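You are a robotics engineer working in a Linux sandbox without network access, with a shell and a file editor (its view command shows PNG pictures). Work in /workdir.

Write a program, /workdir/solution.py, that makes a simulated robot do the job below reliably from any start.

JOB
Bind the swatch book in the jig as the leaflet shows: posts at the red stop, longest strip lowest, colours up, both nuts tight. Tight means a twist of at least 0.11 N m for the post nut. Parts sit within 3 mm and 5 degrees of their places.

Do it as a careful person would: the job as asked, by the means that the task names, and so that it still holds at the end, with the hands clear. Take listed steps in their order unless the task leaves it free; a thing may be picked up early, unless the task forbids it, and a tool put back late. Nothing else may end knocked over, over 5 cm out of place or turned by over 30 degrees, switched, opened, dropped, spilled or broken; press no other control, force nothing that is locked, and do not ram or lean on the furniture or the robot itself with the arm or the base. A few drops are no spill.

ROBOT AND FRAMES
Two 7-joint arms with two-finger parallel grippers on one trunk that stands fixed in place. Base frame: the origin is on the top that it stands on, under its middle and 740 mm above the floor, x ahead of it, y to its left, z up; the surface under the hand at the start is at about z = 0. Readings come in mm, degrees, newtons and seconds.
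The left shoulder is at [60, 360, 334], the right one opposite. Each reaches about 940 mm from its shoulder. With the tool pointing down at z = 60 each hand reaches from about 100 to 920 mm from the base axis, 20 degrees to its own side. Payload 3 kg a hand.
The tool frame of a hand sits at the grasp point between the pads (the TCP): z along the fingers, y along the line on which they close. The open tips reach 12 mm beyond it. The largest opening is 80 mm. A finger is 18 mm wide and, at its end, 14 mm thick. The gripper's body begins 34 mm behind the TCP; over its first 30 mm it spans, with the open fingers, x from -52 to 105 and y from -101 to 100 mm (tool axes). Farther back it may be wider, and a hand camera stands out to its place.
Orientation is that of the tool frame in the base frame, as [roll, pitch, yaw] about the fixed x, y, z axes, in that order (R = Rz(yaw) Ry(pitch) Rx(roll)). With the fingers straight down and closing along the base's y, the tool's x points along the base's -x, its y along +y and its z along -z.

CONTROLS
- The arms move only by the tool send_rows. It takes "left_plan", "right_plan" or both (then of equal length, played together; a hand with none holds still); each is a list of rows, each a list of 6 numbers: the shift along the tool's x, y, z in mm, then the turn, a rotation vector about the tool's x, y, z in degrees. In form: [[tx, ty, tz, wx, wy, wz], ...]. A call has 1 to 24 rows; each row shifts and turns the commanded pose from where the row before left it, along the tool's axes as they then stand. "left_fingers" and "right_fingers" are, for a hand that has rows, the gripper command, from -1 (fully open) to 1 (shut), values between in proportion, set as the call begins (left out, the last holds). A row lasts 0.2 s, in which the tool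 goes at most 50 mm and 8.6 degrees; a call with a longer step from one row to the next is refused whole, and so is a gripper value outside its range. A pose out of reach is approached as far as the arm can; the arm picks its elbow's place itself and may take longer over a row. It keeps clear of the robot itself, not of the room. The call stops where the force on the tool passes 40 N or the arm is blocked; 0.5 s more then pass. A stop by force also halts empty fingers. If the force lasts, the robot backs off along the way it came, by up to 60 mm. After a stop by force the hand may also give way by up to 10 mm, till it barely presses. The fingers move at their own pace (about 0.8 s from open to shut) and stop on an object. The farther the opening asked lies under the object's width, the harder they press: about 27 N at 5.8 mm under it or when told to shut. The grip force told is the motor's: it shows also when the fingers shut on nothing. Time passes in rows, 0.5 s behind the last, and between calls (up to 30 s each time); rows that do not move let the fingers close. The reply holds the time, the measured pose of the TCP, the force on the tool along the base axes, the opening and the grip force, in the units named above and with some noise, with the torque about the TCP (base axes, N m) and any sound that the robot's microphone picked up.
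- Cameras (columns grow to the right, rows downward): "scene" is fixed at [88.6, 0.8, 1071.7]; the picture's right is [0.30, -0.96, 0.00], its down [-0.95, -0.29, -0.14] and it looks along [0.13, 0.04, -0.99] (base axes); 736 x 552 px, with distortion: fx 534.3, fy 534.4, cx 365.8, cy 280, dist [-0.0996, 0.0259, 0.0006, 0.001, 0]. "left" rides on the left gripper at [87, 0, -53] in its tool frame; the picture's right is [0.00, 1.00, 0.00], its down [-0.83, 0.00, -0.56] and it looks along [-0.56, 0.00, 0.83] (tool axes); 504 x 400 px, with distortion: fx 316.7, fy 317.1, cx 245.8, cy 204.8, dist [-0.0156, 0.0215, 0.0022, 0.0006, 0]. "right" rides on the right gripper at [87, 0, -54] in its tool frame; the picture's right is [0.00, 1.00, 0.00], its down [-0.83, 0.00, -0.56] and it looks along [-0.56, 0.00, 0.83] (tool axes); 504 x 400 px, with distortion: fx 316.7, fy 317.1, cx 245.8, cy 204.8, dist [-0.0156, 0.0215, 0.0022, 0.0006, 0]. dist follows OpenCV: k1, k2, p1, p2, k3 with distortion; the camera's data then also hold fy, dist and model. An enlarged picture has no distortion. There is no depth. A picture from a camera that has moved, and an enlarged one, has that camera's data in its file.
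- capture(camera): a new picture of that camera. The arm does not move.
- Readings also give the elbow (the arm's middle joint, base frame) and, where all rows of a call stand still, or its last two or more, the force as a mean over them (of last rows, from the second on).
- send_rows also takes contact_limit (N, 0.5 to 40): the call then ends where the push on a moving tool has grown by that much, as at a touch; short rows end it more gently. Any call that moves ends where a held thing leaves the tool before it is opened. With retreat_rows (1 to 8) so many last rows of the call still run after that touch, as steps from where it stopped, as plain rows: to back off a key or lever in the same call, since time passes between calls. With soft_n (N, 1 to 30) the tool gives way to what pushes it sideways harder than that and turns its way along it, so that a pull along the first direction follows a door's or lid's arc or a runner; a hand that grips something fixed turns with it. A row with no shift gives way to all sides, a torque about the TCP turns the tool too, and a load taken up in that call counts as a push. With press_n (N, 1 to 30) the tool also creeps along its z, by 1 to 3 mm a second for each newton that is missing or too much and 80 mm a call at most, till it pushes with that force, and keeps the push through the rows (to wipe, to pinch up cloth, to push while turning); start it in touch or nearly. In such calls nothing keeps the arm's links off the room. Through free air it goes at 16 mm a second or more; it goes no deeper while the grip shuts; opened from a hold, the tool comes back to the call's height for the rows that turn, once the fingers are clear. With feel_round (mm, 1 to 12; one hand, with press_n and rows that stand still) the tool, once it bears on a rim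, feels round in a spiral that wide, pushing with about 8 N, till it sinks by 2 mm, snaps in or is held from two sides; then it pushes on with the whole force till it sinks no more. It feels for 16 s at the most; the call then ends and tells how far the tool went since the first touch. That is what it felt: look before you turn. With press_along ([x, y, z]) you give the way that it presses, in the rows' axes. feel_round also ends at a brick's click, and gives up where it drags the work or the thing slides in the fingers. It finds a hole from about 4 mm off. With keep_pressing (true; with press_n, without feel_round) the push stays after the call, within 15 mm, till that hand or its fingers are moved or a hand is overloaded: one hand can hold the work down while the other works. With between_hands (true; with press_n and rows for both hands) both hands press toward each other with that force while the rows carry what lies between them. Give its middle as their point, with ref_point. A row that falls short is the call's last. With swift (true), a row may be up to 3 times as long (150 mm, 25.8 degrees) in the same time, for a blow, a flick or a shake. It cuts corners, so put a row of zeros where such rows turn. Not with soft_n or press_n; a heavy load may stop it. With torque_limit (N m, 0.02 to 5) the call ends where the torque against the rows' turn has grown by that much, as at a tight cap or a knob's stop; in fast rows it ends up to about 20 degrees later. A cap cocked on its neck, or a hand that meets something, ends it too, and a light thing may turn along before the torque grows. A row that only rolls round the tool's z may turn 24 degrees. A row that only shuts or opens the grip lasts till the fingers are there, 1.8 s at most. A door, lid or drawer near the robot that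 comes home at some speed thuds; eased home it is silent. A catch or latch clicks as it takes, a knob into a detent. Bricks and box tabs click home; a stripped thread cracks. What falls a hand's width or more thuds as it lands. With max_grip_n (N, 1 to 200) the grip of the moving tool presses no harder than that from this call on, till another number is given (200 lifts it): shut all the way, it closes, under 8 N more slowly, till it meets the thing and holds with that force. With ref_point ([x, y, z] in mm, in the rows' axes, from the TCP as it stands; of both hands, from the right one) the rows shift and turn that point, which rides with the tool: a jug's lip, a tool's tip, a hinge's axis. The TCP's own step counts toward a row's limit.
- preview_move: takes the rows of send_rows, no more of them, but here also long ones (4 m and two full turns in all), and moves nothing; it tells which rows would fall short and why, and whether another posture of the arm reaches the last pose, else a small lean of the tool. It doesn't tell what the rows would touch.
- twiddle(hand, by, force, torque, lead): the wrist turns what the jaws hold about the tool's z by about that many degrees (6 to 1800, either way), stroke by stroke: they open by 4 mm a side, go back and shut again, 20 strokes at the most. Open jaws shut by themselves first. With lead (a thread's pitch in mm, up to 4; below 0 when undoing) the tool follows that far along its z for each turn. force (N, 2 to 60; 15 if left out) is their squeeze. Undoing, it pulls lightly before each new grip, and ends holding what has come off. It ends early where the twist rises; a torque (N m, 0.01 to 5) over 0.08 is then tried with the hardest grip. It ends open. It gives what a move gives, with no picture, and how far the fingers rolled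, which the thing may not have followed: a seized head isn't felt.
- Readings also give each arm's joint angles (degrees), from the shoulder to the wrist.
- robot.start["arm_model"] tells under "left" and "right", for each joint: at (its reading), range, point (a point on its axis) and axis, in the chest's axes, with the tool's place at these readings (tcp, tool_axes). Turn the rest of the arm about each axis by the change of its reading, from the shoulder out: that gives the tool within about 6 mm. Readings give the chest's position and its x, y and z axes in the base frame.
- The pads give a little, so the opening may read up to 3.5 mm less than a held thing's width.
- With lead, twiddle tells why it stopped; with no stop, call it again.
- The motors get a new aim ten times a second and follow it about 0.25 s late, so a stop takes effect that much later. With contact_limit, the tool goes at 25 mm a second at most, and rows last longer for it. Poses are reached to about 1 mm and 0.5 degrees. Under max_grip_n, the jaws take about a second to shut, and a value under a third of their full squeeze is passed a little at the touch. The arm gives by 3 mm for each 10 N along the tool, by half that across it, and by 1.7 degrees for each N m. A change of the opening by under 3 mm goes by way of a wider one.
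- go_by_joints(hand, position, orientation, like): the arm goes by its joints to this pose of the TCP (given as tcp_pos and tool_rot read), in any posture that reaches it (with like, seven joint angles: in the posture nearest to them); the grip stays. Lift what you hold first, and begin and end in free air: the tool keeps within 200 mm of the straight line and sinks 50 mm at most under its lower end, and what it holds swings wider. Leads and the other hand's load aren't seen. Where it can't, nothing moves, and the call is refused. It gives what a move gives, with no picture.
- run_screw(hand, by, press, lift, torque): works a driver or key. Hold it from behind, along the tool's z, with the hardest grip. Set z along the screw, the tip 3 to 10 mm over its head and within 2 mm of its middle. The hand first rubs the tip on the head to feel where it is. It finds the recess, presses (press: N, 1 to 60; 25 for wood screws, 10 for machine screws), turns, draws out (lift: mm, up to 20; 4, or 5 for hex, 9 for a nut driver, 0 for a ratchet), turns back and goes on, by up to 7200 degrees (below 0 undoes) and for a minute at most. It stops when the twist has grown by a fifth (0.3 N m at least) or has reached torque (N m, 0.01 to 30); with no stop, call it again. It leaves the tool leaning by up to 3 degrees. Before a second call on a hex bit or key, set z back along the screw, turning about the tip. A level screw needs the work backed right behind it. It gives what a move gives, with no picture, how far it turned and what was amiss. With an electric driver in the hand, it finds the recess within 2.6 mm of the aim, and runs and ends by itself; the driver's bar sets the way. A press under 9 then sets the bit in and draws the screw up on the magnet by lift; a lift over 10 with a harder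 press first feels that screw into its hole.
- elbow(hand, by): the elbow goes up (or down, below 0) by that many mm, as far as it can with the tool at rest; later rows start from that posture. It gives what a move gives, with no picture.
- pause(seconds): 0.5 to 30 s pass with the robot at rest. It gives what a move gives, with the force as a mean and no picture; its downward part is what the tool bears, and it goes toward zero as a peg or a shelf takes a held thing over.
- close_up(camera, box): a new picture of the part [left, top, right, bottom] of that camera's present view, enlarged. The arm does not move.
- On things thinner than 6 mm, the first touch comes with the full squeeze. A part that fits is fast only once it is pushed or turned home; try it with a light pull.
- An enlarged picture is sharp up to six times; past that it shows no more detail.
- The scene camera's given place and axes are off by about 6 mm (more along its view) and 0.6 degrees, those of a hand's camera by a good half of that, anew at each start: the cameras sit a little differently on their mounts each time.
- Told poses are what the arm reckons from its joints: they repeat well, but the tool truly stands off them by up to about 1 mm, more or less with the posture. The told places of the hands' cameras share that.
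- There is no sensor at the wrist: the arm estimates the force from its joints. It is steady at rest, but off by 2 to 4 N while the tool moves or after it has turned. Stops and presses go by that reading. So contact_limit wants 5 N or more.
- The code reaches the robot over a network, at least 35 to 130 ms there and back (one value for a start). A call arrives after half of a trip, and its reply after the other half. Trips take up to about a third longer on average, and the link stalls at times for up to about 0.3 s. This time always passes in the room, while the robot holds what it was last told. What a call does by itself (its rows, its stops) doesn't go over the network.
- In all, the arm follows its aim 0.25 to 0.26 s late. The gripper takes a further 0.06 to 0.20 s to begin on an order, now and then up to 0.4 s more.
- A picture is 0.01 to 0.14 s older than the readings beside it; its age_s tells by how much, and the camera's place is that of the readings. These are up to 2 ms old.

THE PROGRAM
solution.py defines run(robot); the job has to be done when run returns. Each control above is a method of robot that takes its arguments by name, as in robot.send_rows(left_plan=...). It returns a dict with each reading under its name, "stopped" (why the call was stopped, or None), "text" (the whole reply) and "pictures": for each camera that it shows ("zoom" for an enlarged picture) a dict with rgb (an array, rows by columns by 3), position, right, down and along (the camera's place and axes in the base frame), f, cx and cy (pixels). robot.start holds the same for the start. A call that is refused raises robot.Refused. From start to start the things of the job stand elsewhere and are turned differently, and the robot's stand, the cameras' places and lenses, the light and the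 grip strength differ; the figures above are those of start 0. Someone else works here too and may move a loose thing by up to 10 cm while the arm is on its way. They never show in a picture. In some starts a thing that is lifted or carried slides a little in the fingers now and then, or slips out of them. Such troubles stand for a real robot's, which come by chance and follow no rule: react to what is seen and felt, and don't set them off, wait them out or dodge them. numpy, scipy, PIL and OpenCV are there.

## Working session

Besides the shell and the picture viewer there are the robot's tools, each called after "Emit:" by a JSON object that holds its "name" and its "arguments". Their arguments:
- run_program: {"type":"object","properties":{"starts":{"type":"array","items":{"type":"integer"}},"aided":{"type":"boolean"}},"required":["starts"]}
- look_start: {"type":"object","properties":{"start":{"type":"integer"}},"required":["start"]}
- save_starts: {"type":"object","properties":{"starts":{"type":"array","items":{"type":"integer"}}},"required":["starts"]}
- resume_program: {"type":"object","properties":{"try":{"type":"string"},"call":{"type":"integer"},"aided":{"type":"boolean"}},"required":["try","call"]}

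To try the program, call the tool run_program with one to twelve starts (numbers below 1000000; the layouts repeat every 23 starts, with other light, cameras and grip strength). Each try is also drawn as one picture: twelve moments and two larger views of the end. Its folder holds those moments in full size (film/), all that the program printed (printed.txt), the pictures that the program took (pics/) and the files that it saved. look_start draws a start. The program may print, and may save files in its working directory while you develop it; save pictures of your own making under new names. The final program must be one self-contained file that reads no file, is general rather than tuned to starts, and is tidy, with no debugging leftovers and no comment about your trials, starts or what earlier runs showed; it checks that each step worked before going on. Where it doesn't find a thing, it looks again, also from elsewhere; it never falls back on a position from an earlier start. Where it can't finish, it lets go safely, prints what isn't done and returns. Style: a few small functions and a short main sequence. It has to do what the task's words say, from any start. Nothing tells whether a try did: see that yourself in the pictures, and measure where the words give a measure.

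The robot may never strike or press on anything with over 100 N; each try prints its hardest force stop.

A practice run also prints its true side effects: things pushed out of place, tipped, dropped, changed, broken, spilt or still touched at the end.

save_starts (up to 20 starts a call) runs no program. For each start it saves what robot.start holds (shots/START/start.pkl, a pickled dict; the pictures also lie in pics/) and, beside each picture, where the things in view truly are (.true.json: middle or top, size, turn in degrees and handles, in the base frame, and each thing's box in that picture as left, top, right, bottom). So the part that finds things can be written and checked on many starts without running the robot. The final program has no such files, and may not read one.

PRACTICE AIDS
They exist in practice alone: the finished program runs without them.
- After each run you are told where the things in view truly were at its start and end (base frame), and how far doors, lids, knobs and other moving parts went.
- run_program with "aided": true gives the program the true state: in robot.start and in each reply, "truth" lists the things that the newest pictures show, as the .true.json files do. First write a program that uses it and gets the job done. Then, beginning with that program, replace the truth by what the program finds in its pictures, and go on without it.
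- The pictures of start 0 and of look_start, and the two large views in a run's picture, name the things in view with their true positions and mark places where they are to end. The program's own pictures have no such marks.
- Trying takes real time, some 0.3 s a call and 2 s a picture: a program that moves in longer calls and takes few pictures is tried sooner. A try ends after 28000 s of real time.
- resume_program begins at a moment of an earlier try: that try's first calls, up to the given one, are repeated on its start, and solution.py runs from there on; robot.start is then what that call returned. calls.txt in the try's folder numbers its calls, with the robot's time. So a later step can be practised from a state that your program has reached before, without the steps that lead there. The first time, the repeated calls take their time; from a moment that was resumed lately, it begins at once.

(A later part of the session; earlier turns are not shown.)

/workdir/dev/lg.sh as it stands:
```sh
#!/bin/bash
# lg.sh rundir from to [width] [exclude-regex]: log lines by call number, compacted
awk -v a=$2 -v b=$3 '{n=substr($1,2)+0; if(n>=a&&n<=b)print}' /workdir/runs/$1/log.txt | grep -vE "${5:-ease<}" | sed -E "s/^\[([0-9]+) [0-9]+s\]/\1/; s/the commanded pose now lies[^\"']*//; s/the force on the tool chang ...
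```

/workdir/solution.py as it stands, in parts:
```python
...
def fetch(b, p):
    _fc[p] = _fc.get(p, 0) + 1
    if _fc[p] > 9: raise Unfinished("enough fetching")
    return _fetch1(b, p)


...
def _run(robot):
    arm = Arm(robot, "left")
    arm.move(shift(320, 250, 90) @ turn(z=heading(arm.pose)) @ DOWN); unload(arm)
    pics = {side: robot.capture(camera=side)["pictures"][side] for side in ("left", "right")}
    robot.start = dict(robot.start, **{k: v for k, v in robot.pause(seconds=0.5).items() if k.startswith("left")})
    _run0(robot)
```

```bash
cd /workdir; dev/lg.sh 047_start55 0 200 230 'find_jig|fit_part|find_part' | cut -c1-230 | head -150
```

```text
1 l [320.4 250.1 89.8] [-179.8 0.3 30.2] w 23.0 q [72 21 -60 150 -136 -27 3] 
2 unload l [320.3 249.9 18.1] [-179.8 0.3 30.2] w 23.0 q [41 25 -31 152 -115 -14 -23] {cl8} ["stopped in row 16 (left hand): LIMIT; "] STOP
3 fingers<let_go l [320.5 248.9 18.2] [180.0 0.3 30.2] w 45.3 q [40 25 -31 152 -114 -14 -23] 
4 lift<let_go l [320.6 250.1 89.2] [-179.8 0.3 30.3] w 46.0 q [72 21 -60 150 -135 -27 2] 
7 _run_code r [238.9 -672.1 297.8] [179.8 -0.1 120.0] w 79.6 q [-82 -34 21 154 14 58 -11] {'seconds': 0.5} 
7 ===== second nut
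8 glide<change_posture l [219.0 553.3 125.3] [-179.9 0.2 128.5] w 46.0 q [27 24 -91 157 -132 -33 22] 
9 swing<change_posture l [325.6 629.8 97.2] [165.4 -5.7 129.3] w 46.0 q [-12 7 -45 161 -65 -4 -42] 
10 swing<change_posture l [286.0 629.3 134.8] [-180.0 0.2 127.2] w 46.0 q [-49 -9 -1 165 0 24 -103] 
11 glide<travel l [360.1 638.6 440.4] [179.7 -27.3 179.8] w 79.8 q [-58 -14 21 116 -12 99 -38] 
12 FIT calibrate view 12 [1.13 0.81 -4.08 -0.06 0.09] q 0.44 moved [-6.09 6.8 -4.1 -0.08 -0.04 -0.06]
13 glide<travel l [360.9 330.4 440.3] [-179.8 -27.0 -179.9] w 79.8 q [-44 -37 36 128 14 110 -16] 
14 FIT calibrate view 14 [-3.89 -5.82 1.94 0.05 0.05] q 0.52 moved [-11.11 0.17 1.93 0.04 0.03 0.05]
15 glide<travel l [240.8 672.0 299.7] [-179.8 0.1 -120.1] w 79.8 q [-74 -32 14 154 9 58 -8] 
16 glide<travel r [347.6 -48.7 426.3] [179.9 -24.4 174.2] w 79.6 q [-41 -39 61 116 41 110 18] 
17 glide<travel r [361.0 20.4 440.1] [180.0 -26.8 179.9] w 79.6 q [-53 -30 78 101 40 111 23] 
18 FIT calibrate view 18 [0.5 -1.66 0.36 -0.06 0.15] q 0.91 moved [-6.71 4.35 0.29 0.15 0.03 -0.06]
19 lift<glide r [360.9 20.4 440.0] [180.0 -26.8 179.9] w 79.6 q [-53 -30 78 101 40 111 23] 
20 swing<straighten r [361.0 20.6 439.9] [-179.9 -26.7 180.0] w 79.6 q [-30 -6 70 103 22 100 39] 
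21 swing<straighten r [361.0 20.6 439.9] [179.8 -27.0 -180.0] w 79.6 q [20 -2 23 104 19 98 42] 
22 swing<straighten r [361.0 20.5 439.9] [179.8 -27.0 -180.0] w 79.6 q [45 -2 -2 104 18 98 43] 
23 swing<straighten r [361.0 20.5 440.0] [179.8 -27.0 -180.0] w 79.6 q [45 -2 -2 104 18 98 43] 
24 glide<travel r [359.6 -290.5 440.3] [-179.9 -26.7 179.8] w 79.6 q [32 -29 -18 128 0 106 18] 
26 glide<travel r [240.8 -672.0 301.8] [-179.7 0.0 120.3] w 79.6 q [-10 -46 -47 152 -35 67 28] 
27 glide<travel l [288.8 261.0 139.6] [179.9 -27.0 -179.9] w 79.8 q [-29 -21 52 164 28 60 -4] 
28 FIT calibrate view 28 [-9.43 8.05 -0.37 -0.03 0.02] q 0.41 moved [-16.65 14.04 -0.39 -0.02 -0. -0.03]
28 >> choose second nut -> (8.4 left0 (11.7 60 0 -2 23.4 0))
29 glide<travel l [332.8 164.8 90.1] [-179.8 -0.2 -120.2] w 79.8 q [-47 -8 91 166 31 16 74] 
30 FIT calibrate view 30 [4.08 -0.95 -5.8 -0.01 0.02] q 0.43 moved [-3.14 5.04 -5.82 0. -0.01 -0.01]
30 >> choose second nut -> (6.9 left0 (11.7 0 0 -2 23.4 0))
31 lift<glide l [332.8 164.8 90.1] [-179.8 -0.2 -120.2] w 79.8 q [-47 -8 91 166 31 16 74] 
32 swing<straighten l [332.5 164.7 90.3] [-179.8 -0.2 -120.3] w 79.8 q [-33 -3 72 167 12 14 87] 
33 swing<straighten l [332.7 164.4 90.5] [-179.8 -0.2 -120.3] w 79.8 q [-13 -2 50 168 6 13 91] 
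34 swing<straighten l [332.6 164.9 90.3] [-179.7 -0.3 -120.3] w 79.8 q [12 -1 24 168 3 13 93] 
35 swing<straighten l [332.8 164.9 90.5] [-179.7 -0.3 -120.3] w 79.8 q [12 -1 24 168 3 13 93] 
36 glide<travel l [403.8 215.0 90.2] [179.7 -0.2 -179.9] w 79.8 q [4 4 18 161 -5 16 26] 
37 FIT calibrate view 37 [-4.54 -5.45 -1.94 -0.02 0.01] q 0.48 moved [-11.76 0.54 -1.96 -0.01 -0.01 -0.02]
37 >> choose second nut -> (63.5 left0 (11.7 60 0 -2 23.4 0))
38 glide<travel l [337.9 166.0 90.1] [-179.9 -0.2 -119.8] w 79.8 q [13 0 22 167 2 14 94] 
39 FIT calibrate view 39 [-7.4 -3.93 -0.41 -0.01 0.01] q 0.41 moved [-14.62 2.06 -0.43 -0.01 -0.01 -0.01]
39 >> choose second nut -> (6.9 left0 (11.7 0 0 -2 23.4 0))
40 glide<travel l [404.7 215.5 90.0] [179.8 0.2 180.0] w 79.8 q [5 4 17 161 -5 16 26] 
41 FIT calibrate view 41 [-8.9 7.72 1.74 -0. 0.01] q 0.53 moved [-16.12 13.71 1.72 -0.01 -0. -0. ]
42 glide<travel l [331.4 759.6 379.0] [180.0 -42.1 179.9] w 79.8 q [-28 5 -16 107 -27 100 -42] 
43 FIT calibrate view 43 [3.01 -0.37 -5.24 -0.02 0.02] q 0.39 moved [-4.21 5.62 -5.25 -0.01 -0.01 -0.02]
44 glide<travel l [329.8 459.9 380.4] [-180.0 -42.0 179.9] w 79.8 q [-14 -20 0 132 -9 109 -13] 
45 FIT calibrate view 45 [3.25 -0.5 -5.4 -0.03 0.03] q 0.43 moved [-3.97 5.49 -5.42 -0.02 -0.02 -0.03]
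46 glide<travel l [330.5 160.0 380.1] [-179.8 -42.1 -179.9] w 79.8 q [0 -16 23 127 20 108 19] 
47 FIT calibrate view 47 [2.56 -0.05 -4.95 -0.07 0.07] q 0.53 moved [-4.66 5.94 -4.97 -0.05 -0.04 -0.07]
48 glide<travel l [240.3 671.7 301.1] [179.9 0.0 -120.2] w 79.8 q [-43 -33 -16 154 -10 58 8] 
49 glide<travel r [330.7 -140.5 381.0] [-179.7 -41.6 179.6] w 79.6 q [43 -14 -14 126 17 104 29] 
51 glide<travel r [330.8 -439.7 378.0] [179.6 -42.1 -179.6] w 79.6 q [27 -25 -33 132 -13 112 1] 
52 >> choose second nut -> (inf None None)
53 glide<travel r [349.6 145.4 157.0] [-179.9 -10.2 -174.8] w 79.6 q [60 22 -2 115 12 50 45] 
54 glide<travel r [355.0 323.0 88.8] [-179.9 -0.1 -173.5] w 79.6 q [69 52 -3 75 3 53 59] 
55 >> choose second nut -> (1164.0 left0 (11.7 180 -20 -5 23.4 0))
55 >> clearing second nut -> (inf None None)
55 >> clearing second nut -> (inf None None)
55 >> choose second nut -> (1164.0 left0 (11.7 180 -20 -5 23.4 0))
55 >> make_room second nut -> False
56 glide<travel r [430.7 -420.8 329.8] [179.9 -22.1 180.0] w 79.6 q [30 -20 -35 133 -11 86 2] 
58 glide<travel r [430.4 -179.6 330.0] [179.9 -22.1 180.0] w 79.6 q [40 -11 -18 129 6 82 22] 
60 glide<travel r [429.6 59.6 329.5] [179.9 -22.1 -179.9] w 79.6 q [53 12 -11 102 17 83 38] 
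62 glide<travel r [256.7 -642.9 303.6] [-179.8 -1.1 123.3] w 79.6 q [-6 -48 -45 154 -34 70 31] 
63 glide<travel r [241.1 -671.3 301.7] [180.0 0.0 120.0] w 79.6 q [-7 -48 -49 152 -36 68 30] 
64 glide<travel l [430.8 300.1 330.2] [179.9 -21.7 -179.9] w 79.8 q [-6 -16 12 134 6 84 4] 
65 FIT calibrate view 65 [-2.38 -6.66 -2.84 -0.01 0.02] q 0.50 moved [-9.6 -0.67 -2.86 0.02 -0.01 -0.01]
66 glide<travel l [429.8 540.8 330.1] [-180.0 -22.2 -179.9] w 79.8 q [-18 -11 -4 128 -9 83 -19] 
67 FIT calibrate view 67 [0.21 6.83 -3.98 0.02 0.01] q 0.43 moved [-7.01 12.82 -4. 0.01 0.01 0.02]
68 glide<travel l [429.5 779.7 328.8] [-179.8 -22.0 180.0] w 79.8 q [-29 12 -16 102 -12 82 -42] 
69 FIT calibrate view 69 [-2.25 3.2 3.2 0.01 0.02] q 0.48 moved [-9.47 9.19 3.19 -0.02 -0.01 0.01]
69 >> choose second nut -> (9.4 left0 (11.7 60 0 -2 23.4 0))
70 glide<travel l [334.8 163.2 89.2] [-179.9 -0.1 -120.1] w 79.8 q [-2 0 38 167 2 13 94] 
71 FIT calibrate view 71 [3.62 -0.67 -5.53 -0.03 0.04] q 0.41 moved [-3.6 5.32 -5.55 -0.03 -0.02 -0.03]
71 >> choose second nut -> (8.9 left0 (11.7 30 0 -2 23.4 0))
72 glide<travel l [404.9 214.3 90.0] [179.9 0.1 -149.9] w 79.8 q [-10 4 31 160 -9 16 59] 
73 FIT calibrate view 73 [4.12 -1.11 -5.85 -0.04 0.06] q 0.45 moved [-3.1 4.88 -5.86 -0.05 -0.03 -0.04]
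74 glide<travel l [360.0 639.4 441.0] [180.0 -26.9 179.8] w 79.8 q [-31 -13 -3 116 -16 100 -34] 
75 FIT calibrate view 75 [0.16 6.88 -4.01 0.03 0.01] q 0.41 moved [-7.06 12.87 -4.02 -0. 0.01 0.03]
76 glide<travel l [360.9 329.5 439.3] [180.0 -26.8 179.9] w 79.8 q [-18 -30 18 128 7 107 -4] 
77 FIT calibrate view 77 [-3.28 -5.95 1.75 0.04 0.07] q 0.45 moved [-10.5 0.04 1.73 0.07 0.03 0.04]
78 glide<travel l [238.2 671.8 301.2] [179.8 -0.1 -119.8] w 79.8 q [-50 -32 -10 154 -6 58 5] 
79 glide<travel r [359.2 18.9 437.9] [-179.7 -26.7 180.0] w 79.6 q [48 -2 -4 104 18 98 43] 
80 glide<travel r [359.2 18.9 437.9] [-179.7 -26.7 180.0] w 79.6 q [48 -2 -4 104 18 98 43] 
82 glide<travel r [359.8 -288.4 439.9] [179.8 -27.2 -179.8] w 79.6 q [37 -30 -22 128 -1 106 20] 
83 >> choose second nut -> (8.9 left0 (11.7 60 0 -2 23.4 0))
84 glide<travel r [238.0 -672.2 300.8] [-179.8 0.1 119.7] w 79.6 q [-8 -48 -49 152 -37 69 31] 
85 glide<travel l [332.9 164.2 89.7] [179.9 -0.2 -119.8] w 79.8 q [-15 -1 52 167 4 14 93] 
86 FIT calibrate view 86 [3.32 -0.47 -5.34 -0.04 0.04] q 0.47 moved [-3.9 5.52 -5.36 -0.03 -0.03 -0.04]
86 >> choose second nut -> (19.3 left0 (11.7 90 0 -2 23.4 0))
87 glide<change_posture l [286.0 90.4 134.5] [179.7 0.2 142.8] w 79.8 q [11 -12 44 165 19 25 0] 
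88 swing<change_posture l [337.1 92.1 127.5] [-173.8 19.3 142.4] w 79.8 q [0 1 58 160 83 -1 -65] 
89 swing<change_posture l [220.0 167.2 125.7] [179.8 -0.1 141.0] w 79.8 q [-25 16 86 155 145 -29 -126] 
90 glide<travel l [403.8 215.7 89.8] [-179.9 -0.2 -89.8] w 79.8 q [-1 26 30 129 155 -31 -42] 
91 FIT calibrate view 91 [1.23 0.83 -4.11 -0.05 0.06] q 0.56 moved [-5.99 6.82 -4.13 -0.05 -0.04 -0.05]
91 >> choose second nut -> (inf None None)
92 glide<change_posture l [220.0 165.9 125.8] [-180.0 -0.1 141.3] w 79.8 q [-26 17 87 155 143 -30 -124] 
93 swing<change_posture l [341.9 92.8 113.9] [-174.6 17.0 142.0] w 79.8 q [13 4 43 160 70 -3 -54] 
94 swing<change_posture l [285.5 90.9 135.5] [179.7 0.0 143.1] w 79.8 q [48 -9 2 165 0 24 13] 
95 glide<travel l [447.3 394.0 87.8] [-179.9 0.0 156.5] w 79.8 q [20 6 -23 158 9 17 -35] 
96 FIT calibrate view 96 [-8.15 7.15 -1.59 -0.04 0.03] q 0.51 moved [-15.37 13.14 -1.6 -0.03 -0.01 -0.04]
96 >> choose second nut -> (1168.9 left0 (11.7 180 -20 -5 23.4 0))
96 >> clearing second nut -> (inf None None)
96 >> clearing second nut -> (inf None None)
96 >> choose second nut -> (1168.9 left0 (11.7 180 -20 -5 23.4 0))
96 >> make_room second nut -> False
97 glide<travel l [329.3 759.9 378.8] [-179.7 -42.3 -179.9] w 79.8 q [0 7 -46 107 -24 99 -44] 
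98 FIT calibrate view 98 [2.93 -0.31 -5.21 -0.02 0.02] q 0.39 moved [-4.29 5.68 -5.23 -0.01 -0.01 -0.02]
99 glide<travel l [328.9 460.0 380.2] [179.8 -41.9 180.0] w 79.8 q [14 -23 -24 132 -13 111 -5] 
100 FIT calibrate view 100 [3.2 -0.47 -5.36 -0.02 0.02] q 0.41 moved [-4.02 5.52 -5.38 -0.02 -0.02 -0.02]
101 glide<travel l [330.4 160.1 380.2] [179.9 -41.9 180.0] w 79.8 q [29 -15 -3 128 17 105 25] 
102 FIT calibrate view 102 [4.17 -1.09 -5.94 0.03 0.02] q 0.55 moved [-3.05 4.9 -5.96 0.02 0. 0.03]
103 glide<travel l [239.5 671.7 298.7] [-179.9 -0.2 -120.2] w 79.8 q [-18 -40 -40 153 -28 63 22] 
104 glide<travel r [329.9 -139.5 380.4] [179.9 -42.1 -179.8] w 79.6 q [48 -14 -19 126 16 104 30] 
106 glide<travel r [329.4 -440.2 379.9] [179.9 -42.1 -179.8] w 79.6 q [32 -27 -37 132 -14 113 4] 
107 >> choose second nut -> (8.9 left0 (11.7 60 0 -2 23.4 0))
108 glide<travel r [239.7 -671.4 300.4] [179.8 0.0 119.9] w 79.6 q [-5 -50 -50 152 -38 70 32] 
109 glide<travel l [333.5 166.1 88.5] [179.8 0.1 -119.9] w 79.8 q [29 0 7 167 0 14 95] 
110 FIT calibrate view 110 [3.66 -0.75 -5.55 -0.02 0.02] q 0.44 moved [-3.56 5.24 -5.57 -0.01 -0.02 -0.02]
110 >> choose second nut -> (37.7 left0 (11.7 0 0 -2 23.4 0))
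111 glide<travel l [405.1 214.5 91.0] [179.9 -0.1 -179.6] w 79.8 q [20 4 3 160 -1 16 24] 
112 FIT calibrate view 112 [-6.18 5.93 0.1 -0.01 0.01] q 0.53 moved [-13.4 11.92 0.09 -0.01 0.01 -0.01]
113 glide<travel l [241.0 673.5 297.2] [-179.6 0.1 -120.1] w 79.8 q [-30 -35 -29 154 -19 59 15] 
114 glide<travel r [430.2 -419.9 329.3] [-179.9 -21.9 180.0] w 79.6 q [39 -22 -43 134 -15 86 6] 
116 glide<travel r [430.3 -179.9 330.1] [-179.9 -21.9 180.0] w 79.6 q [52 -12 -28 129 3 82 24] 
118 glide<travel r [430.6 60.1 329.4] [-179.9 -21.9 180.0] w 79.6 q [59 12 -16 102 18 84 37] 
120 glide<travel r [253.6 -642.6 301.6] [-179.8 -1.1 123.0] w 79.6 q [0 -54 -50 153 -40 74 35] 
121 glide<travel r [237.7 -672.0 300.1] [-179.6 -0.3 119.9] w 79.6 q [-2 -52 -53 151 -42 73 34] 
122 glide<travel l [429.9 299.4 330.0] [-179.8 -22.3 179.9] w 79.8 q [9 -16 -1 134 3 84 7] 
123 FIT calibrate view 123 [-3.37 -6.12 -3.15 0.01 0.03] q 0.48 moved [-10.59 -0.13 -3.17 -0.03 -0.01 0.01]
124 glide<travel l [430.0 540.8 330.1] [179.9 -22.1 180.0] w 79.8 q [-4 -11 -17 128 -11 83 -17] 
125 FIT calibrate view 125 [2.11 5.39 -5.08 0. 0.01] q 0.41 moved [-5.11 11.38 -5.1 0. 0. 0. ]
126 glide<travel l [430.6 779.6 329.9] [179.9 -22.1 180.0] w 79.8 q [-17 13 -29 102 -10 82 -43] 
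127 FIT calibrate view 127 [-2.5 3.34 3.34 -0.01 0.01] q 0.53 moved [-9.72 9.33 3.33 -0.01 -0.01 -0.01]
127 >> choose second nut -> (9.2 left0 (11.7 30 0 -2 23.4 0))
128 glide<travel l [335.0 162.4 90.5] [-179.6 0.3 -150.0] w 79.8 q [19 -1 17 167 0 13 66] 
129 FIT calibrate view 129 [5.13 -1.81 -6.51 0.01 0.01] q 0.59 moved [-2.09 4.18 -6.53 -0.01 -0. 0.01]
129 >> choose second nut -> (inf None None)
130 glide<travel l [381.6 190.1 89.8] [-180.0 -0.1 -154.7] w 79.8 q [14 2 13 162 -2 15 54] 
131 FIT calibrate view 131 [4.34 -1.29 -6.04 -0.04 0.08] q 0.47 moved [-2.88 4.7 -6.06 -0.08 -0.03 -0.04]
131 >> choose second nut -> (11.0 left0 (11.7 300 0 -2 23.4 0))
131 >> make_room second nut -> True
131 >> choose second nut -> (11.0 left0 (11.7 300 0 -2 23.4 0))
132 glide<travel l [372.3 174.2 90.0] [179.9 -0.3 119.9] w 79.8 q [11 3 19 162 -4 15 -26] 
133 FIT calibrate view 133 [4.9 -1.38 -6.38 0.02 0. ] q 0.50 moved [-2.32 4.61 -6.4 0. -0. 0.02]
134 glide<travel l [358.4 640.7 438.5] [-179.7 -27.1 179.9] w 79.8 q [-25 -13 -9 116 -17 100 -33] 
135 FIT calibrate view 135 [1.82 5.56 -4.86 -0.05 0.03] q 0.48 moved [-5.4 11.55 -4.88 0.02 -0.02 -0.05]
136 glide<travel l [360.1 330.6 440.1] [180.0 -26.7 180.0] w 79.8 q [-10 -29 12 128 5 107 -1] 
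137 FIT calibrate view 137 [-4.87 -5.24 3.34 0.03 0.01] q 0.47 moved [-12.09 0.75 3.32 -0. 0.01 0.03]
138 glide<travel l [239.0 671.6 300.7] [179.7 -0.2 -120.0] w 79.8 q [-44 -33 -16 154 -10 58 8] 
```

```bash
cd /workdir && sed -i 's/    robot.start = dict(robot.start, \*\*{k/    robot.start = dict(robot.start, pictures=pics, **{k/; s/if _fc\[p\] > 9/if _fc[p] > 3/' solution.py && tail -8 solution.py
```

```text
_run0 = _run
def _run(robot):
    arm = Arm(robot, "left")
    arm.move(shift(320, 250, 90) @ turn(z=heading(arm.pose)) @ DOWN); unload(arm)
    pics = {side: robot.capture(camera=side)["pictures"][side] for side in ("left", "right")}
    robot.start = dict(robot.start, pictures=pics, **{k: v for k, v in robot.pause(seconds=0.5).items() if k.startswith("left")})
    _run0(robot)
```

Emit:
{"name": "resume_program", "arguments": {"try": "044_start55", "call": 615}}

```text
start 55: the program ran to its end; ended at 2132 s after 143 calls; force stops 0; side effects: none; picture: runs/048_start55/film.png
truly, at the start (base frame, mm): back cover middle [353.0, 261.0, 28.0], turned -60.0 degrees; colour strip middle [182.0, -58.0, 12.0], turned 11.0 degrees; colour strip middle [181.0, 735.0, 12.0], turned 3.0 degrees; colour strip middle [220.0, 575.0, 14.0], turned 0.0 degrees; colour strip middle [216.0, 644.0, 14.0], turned -2.0 degrees; colour strip middle [216.0, 131.0, 14.0], turned -2.0 degrees; colour strip middle [220.0, 50.0, 14.0], turned 0.0 degrees; colour strip middle [220.0, 500.0, 14.0], turned 0.0 degrees; front cover middle [83.0, 243.0, 2.0], turned 6.0 degrees; post nut middle [330.0, 130.0, 12.0], turned 137.0 degrees; post nut middle [444.0, 116.0, 12.0], turned 131.0 degrees; green ink can middle [585.0, 20.0, 46.0], turned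 -87.0 degrees; orange ink can middle [595.0, -115.0, 46.0], turned -80.0 degrees; keeper bar middle [285.0, -160.0, 15.0], turned 0.0 degrees; leaflet middle [562.0, 361.0, 133.0], turned -90.0 degrees
truly, at the end (base frame, mm): back cover middle [220.0, 350.0, 35.0], turned -90.0 degrees; colour strip middle [220.0, 355.0, 22.0], turned -90.0 degrees; colour strip middle [220.0, 361.0, 24.0], turned -89.0 degrees; colour strip middle [221.0, 366.0, 27.0], turned -89.0 degrees; colour strip middle [221.0, 372.0, 30.0], turned -89.0 degrees; colour strip middle [221.0, 377.0, 33.0], turned -89.0 degrees; colour strip middle [221.0, 383.0, 36.0], turned -89.0 degrees; colour strip middle [220.0, 388.0, 39.0], turned -89.0 degrees; front cover middle [220.0, 394.0, 42.0], turned -89.0 degrees; post nut middle [220.0, 422.0, 55.0], turned -132.0 degrees; post nut middle [220.0, 370.0, 55.0], turned -17.0 degrees; rubber wheel middle [353.0, -641.0, 22.0], turned -90.0 degrees; brush wheel middle [353.0, -561.0, 22.0], turned -90.0 degrees; leaflet middle [554.0, -440.0, 133.0], turned -90.0 degrees
Stopped at: tightening the nuts (I cannot get at the first nut). Not done: tightening the nuts.
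```

```bash
cd /workdir; dev/lg.sh 048_start55 40 200 260 'find_jig|fit_part|find_part' | cut -c1-260 | awk '/turn_tight</{n++; if(n>6&&n<58)next} {print}'
```

```text
40 ease<pick l [321.5 250.7 41.2] [-179.8 0.0 -60.3] w 35.6 q [7 22 24 147 145 -16 4] 
41 ease<pick l [320.6 251.2 38.2] [-179.8 0.0 -59.8] w 35.6 q [9 22 23 147 145 -15 5] 
42 ease<pick l [320.8 251.4 36.7] [-179.8 0.0 -59.8] w 35.6 q [9 22 23 147 144 -15 5] 
43 ease<pick l [321.9 251.2 34.3] [179.5 0.1 -60.3] w 35.6 q [7 23 24 146 144 -15 4] 
44 pick<fetch l [320.2 252.1 15.0] [-179.9 -0.1 -59.7] w 35.6 q [16 25 16 146 142 -11 8] {cl8} 
45 fingers<pick l [320.2 252.2 14.9] [-179.9 -0.1 -59.7] w 23.2 q [16 25 16 146 142 -11 8] 
46 pick<fetch l [320.3 252.7 44.3] [-179.9 0.0 -59.7] w 23.2 q [6 21 26 147 145 -16 4] 
47 >> pick left1 second nut -> [1.12 -0.06 14.31 120.3 179.87]
48 glide<travel l [258.2 305.0 89.9] [-179.8 -0.2 -29.6] w 23.2 q [-32 6 54 160 161 -16 11] 
49 FIT note_book view 49 [220.41 351.2 19. 90.17 0. ] q 0.00 moved [0. 0. 0. 0. 0. 0.]
49 FIT note_book view 49 [220.41 351.2 19. 90.17 0. ] q 0.00 moved [0. 0. 0. 0. 0. 0.]
49 >> look_at_book left1 second nut -> [1.44 0.03 14.19 120.3 179.88]
50 ease<screw_on l [218.5 373.0 69.3] [-179.8 -0.2 -29.5] w 23.2 q [-42 5 49 169 155 -8 2] 
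51 ease<screw_on l [219.4 371.6 69.5] [179.8 0.2 -29.6] w 23.2 q [-42 5 49 168 155 -9 2] 
52 ease<screw_on l [219.2 371.7 69.5] [179.9 -0.4 -29.6] w 23.2 q [-43 5 50 169 156 -9 1] 
53 ease<screw_on l [219.3 371.7 68.7] [-179.6 0.2 -29.6] w 23.2 q [-37 5 47 169 153 -9 7] 
54 screw_on<deliver l [219.5 371.8 63.3] [-179.7 -0.3 -29.5] w 23.2 q [-29 5 41 170 147 -7 15] {cl5.5} ["stopped in row 11 (left hand): LIMIT; "] STOP
56 turn_tight<screw_on l [219.9 371.1 63.1] [-179.9 0.1 14.4] w 37.5 q [-20 6 27 168 158 -8 42] {'by': 6 'force': 15 'torque': 0.16 'lead': 1.0} ['fingers rolled: 6.0' 'strokes: 1'] 
57 turn_tight<screw_on l [219.1 372.0 62.0] [179.8 -0.2 29.6] w 37.5 q [-17 6 21 168 162 -7 52] 
58 turn_tight<screw_on l [220.4 370.7 62.1] [-179.9 -0.3 -0.5] w 36.1 q [-22 6 32 169 152 -7 37] {'by': 60 'force': 15 'torque': 0.16 'lead': 1.0} ['fingers rolled: 60.0' 'strokes: 2'] 
59 turn_tight<screw_on l [219.8 371.3 61.7] [179.9 -0.1 29.5] w 36.1 q [-17 6 22 168 161 -7 53] 
60 turn_tight<screw_on l [220.3 371.5 61.4] [-179.8 -0.1 9.4] w 37.3 q [-19 6 28 168 154 -7 45] {'by': 60 'force': 15 'torque': 0.16 'lead': 1.0} ['fingers rolled: 60.0' 'strokes: 2'] 
61 turn_tight<screw_on l [218.8 371.9 62.1] [180.0 0.0 39.5] w 37.3 q [-16 6 20 167 164 -7 60] 
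113 turn_tight<screw_on l [219.3 371.6 61.4] [-179.9 0.1 33.3] w 37.0 q [-20 6 29 168 155 -7 67] 
114 turn_tight<screw_on l [219.4 371.4 62.5] [-179.9 0.1 3.4] w 36.6 q [-28 6 40 170 147 -7 48] {'by': 60 'force': 15 'torque': 0.16 'lead': 1.0} ['fingers rolled: 60.0' 'strokes: 2'] 
115 turn_tight<screw_on l [219.7 372.1 62.1] [-179.8 0.0 33.6] w 36.6 q [-21 6 29 168 155 -7 67] 
116 turn_tight<screw_on l [220.1 371.5 63.0] [-180.0 -0.2 3.3] w 37.3 q [-29 6 41 170 148 -7 47] {'by': 60 'force': 15 'torque': 0.16 'lead': 1.0} ['fingers rolled: 60.0' 'strokes: 2'] 
117 turn_tight<screw_on l [219.8 371.4 62.9] [179.8 -0.1 33.4] w 37.3 q [-23 6 31 168 156 -7 64] 
118 turn_tight<screw_on l [219.2 371.4 62.9] [-179.8 0.0 3.0] w 37.0 q [-28 6 40 170 147 -7 47] {'by': 60 'force': 15 'torque': 0.16 'lead': 1.0} ['fingers rolled: 60.0' 'strokes: 2'] 
119 turn_tight<screw_on l [219.9 372.5 62.3] [180.0 0.2 33.1] w 37.0 q [-23 6 31 168 156 -7 64] 
120 turn_tight<screw_on l [219.6 371.4 62.2] [-179.9 0.2 2.9] w 36.1 q [-29 6 40 170 147 -7 47] {'by': 60 'force': 15 'torque': 0.16 'lead': 1.0} ['fingers rolled: 60.0' 'strokes: 2'] 
121 turn_tight<screw_on l [219.4 371.5 61.5] [179.7 -0.1 33.0] w 36.1 q [-22 6 30 168 155 -7 66] 
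122 turn_tight<screw_on l [219.4 371.2 62.3] [179.9 -0.1 2.8] w 37.5 q [-29 6 41 170 147 -7 47] {'by': 60 'force': 15 'torque': 0.16 'lead': 1.0} ['fingers rolled: 60.0' 'strokes: 2'] 
123 turn_tight<screw_on l [220.2 370.8 62.2] [-180.0 -0.1 33.2] w 37.5 q [-21 6 29 168 155 -7 66] 
124 turn_tight<screw_on l [220.0 371.3 62.5] [-179.8 -0.1 2.9] w 37.0 q [-28 6 40 170 146 -7 49] {'by': 60 'force': 15 'torque': 0.16 'lead': 1.0} ['fingers rolled: 60.0' 'strokes: 2'] 
125 turn_tight<screw_on l [219.1 371.7 62.3] [179.9 0.0 33.0] w 37.0 q [-23 6 31 168 155 -7 65] 
126 turn_tight<screw_on l [220.0 371.6 62.7] [179.9 0.1 2.7] w 36.1 q [-31 6 42 169 148 -7 46] {'by': 60 'force': 15 'torque': 0.16 'lead': 1.0} ['fingers rolled: 60.0' 'strokes: 2'] 
127 turn_tight<screw_on l [219.8 371.3 62.4] [179.9 0.0 32.7] w 36.1 q [-23 6 31 168 155 -7 65] 
128 turn_tight<screw_on l [220.2 371.5 62.8] [179.9 0.0 2.5] w 37.3 q [-30 6 42 170 148 -7 46] {'by': 60 'force': 15 'torque': 0.16 'lead': 1.0} ['fingers rolled: 60.0' 'strokes: 2'] 
129 turn_tight<screw_on l [219.6 371.6 62.0] [179.9 0.0 32.8] w 37.3 q [-22 6 30 168 155 -7 65] 
130 turn_tight<screw_on l [220.0 371.4 62.2] [-179.9 0.1 7.9] w 37.0 q [-28 6 39 169 148 -7 51] {'by': 60 'force': 15 'torque': 0.16 'lead': 1.0} ['fingers rolled: 28.0' 'strokes: 2' 'stopped: the twist at the wrist rose to the torque asked for'] STOP
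130 >> turn_tight left1 second nut -> 2194.0
130 >> screw_on left1 second nut -> True
131 fingers<let_go l [220.0 371.3 62.2] [-179.9 0.1 7.9] w 46.0 q [-28 6 39 169 148 -7 51] 
132 lift<let_go l [264.2 374.6 90.4] [-179.9 0.2 7.9] w 46.0 q [-50 6 52 160 162 -17 27] 
133 lift<deliver l [264.3 374.6 90.4] [-179.9 0.1 7.9] w 80.0 q [-50 6 52 160 162 -17 27] 
134 >> bind second nut -> None
135 glide<travel l [250.8 434.7 89.7] [180.0 0.2 30.3] w 46.0 q [-62 6 46 160 165 -17 29] 
136 try_nut l [220.6 423.5 56.3] [179.8 -0.3 30.3] w 45.8 q [-35 7 31 169 141 -6 64] {cl10} ["stopped in row 16 (left hand): LIMIT; "] STOP
137 glide<change_posture l [231.9 548.9 123.2] [179.9 -0.1 -106.6] w 46.0 q [-123 23 88 156 133 -33 -99] 
138 glide<change_posture l [222.3 550.4 125.7] [179.9 0.2 -118.6] w 46.0 q [-128 23 92 157 133 -33 -112] 
139 swing<change_posture l [280.0 667.6 97.6] [-174.0 14.7 -118.1] w 46.0 q [-89 7 46 161 68 -4 -51] 
140 swing<change_posture l [285.6 629.1 134.9] [-180.0 0.1 -116.9] w 46.0 q [-51 -9 1 165 0 24 13] 
141 glide<travel l [240.1 672.1 299.8] [-180.0 0.1 -119.9] w 46.0 q [-54 -32 -6 154 -3 57 3] 
```

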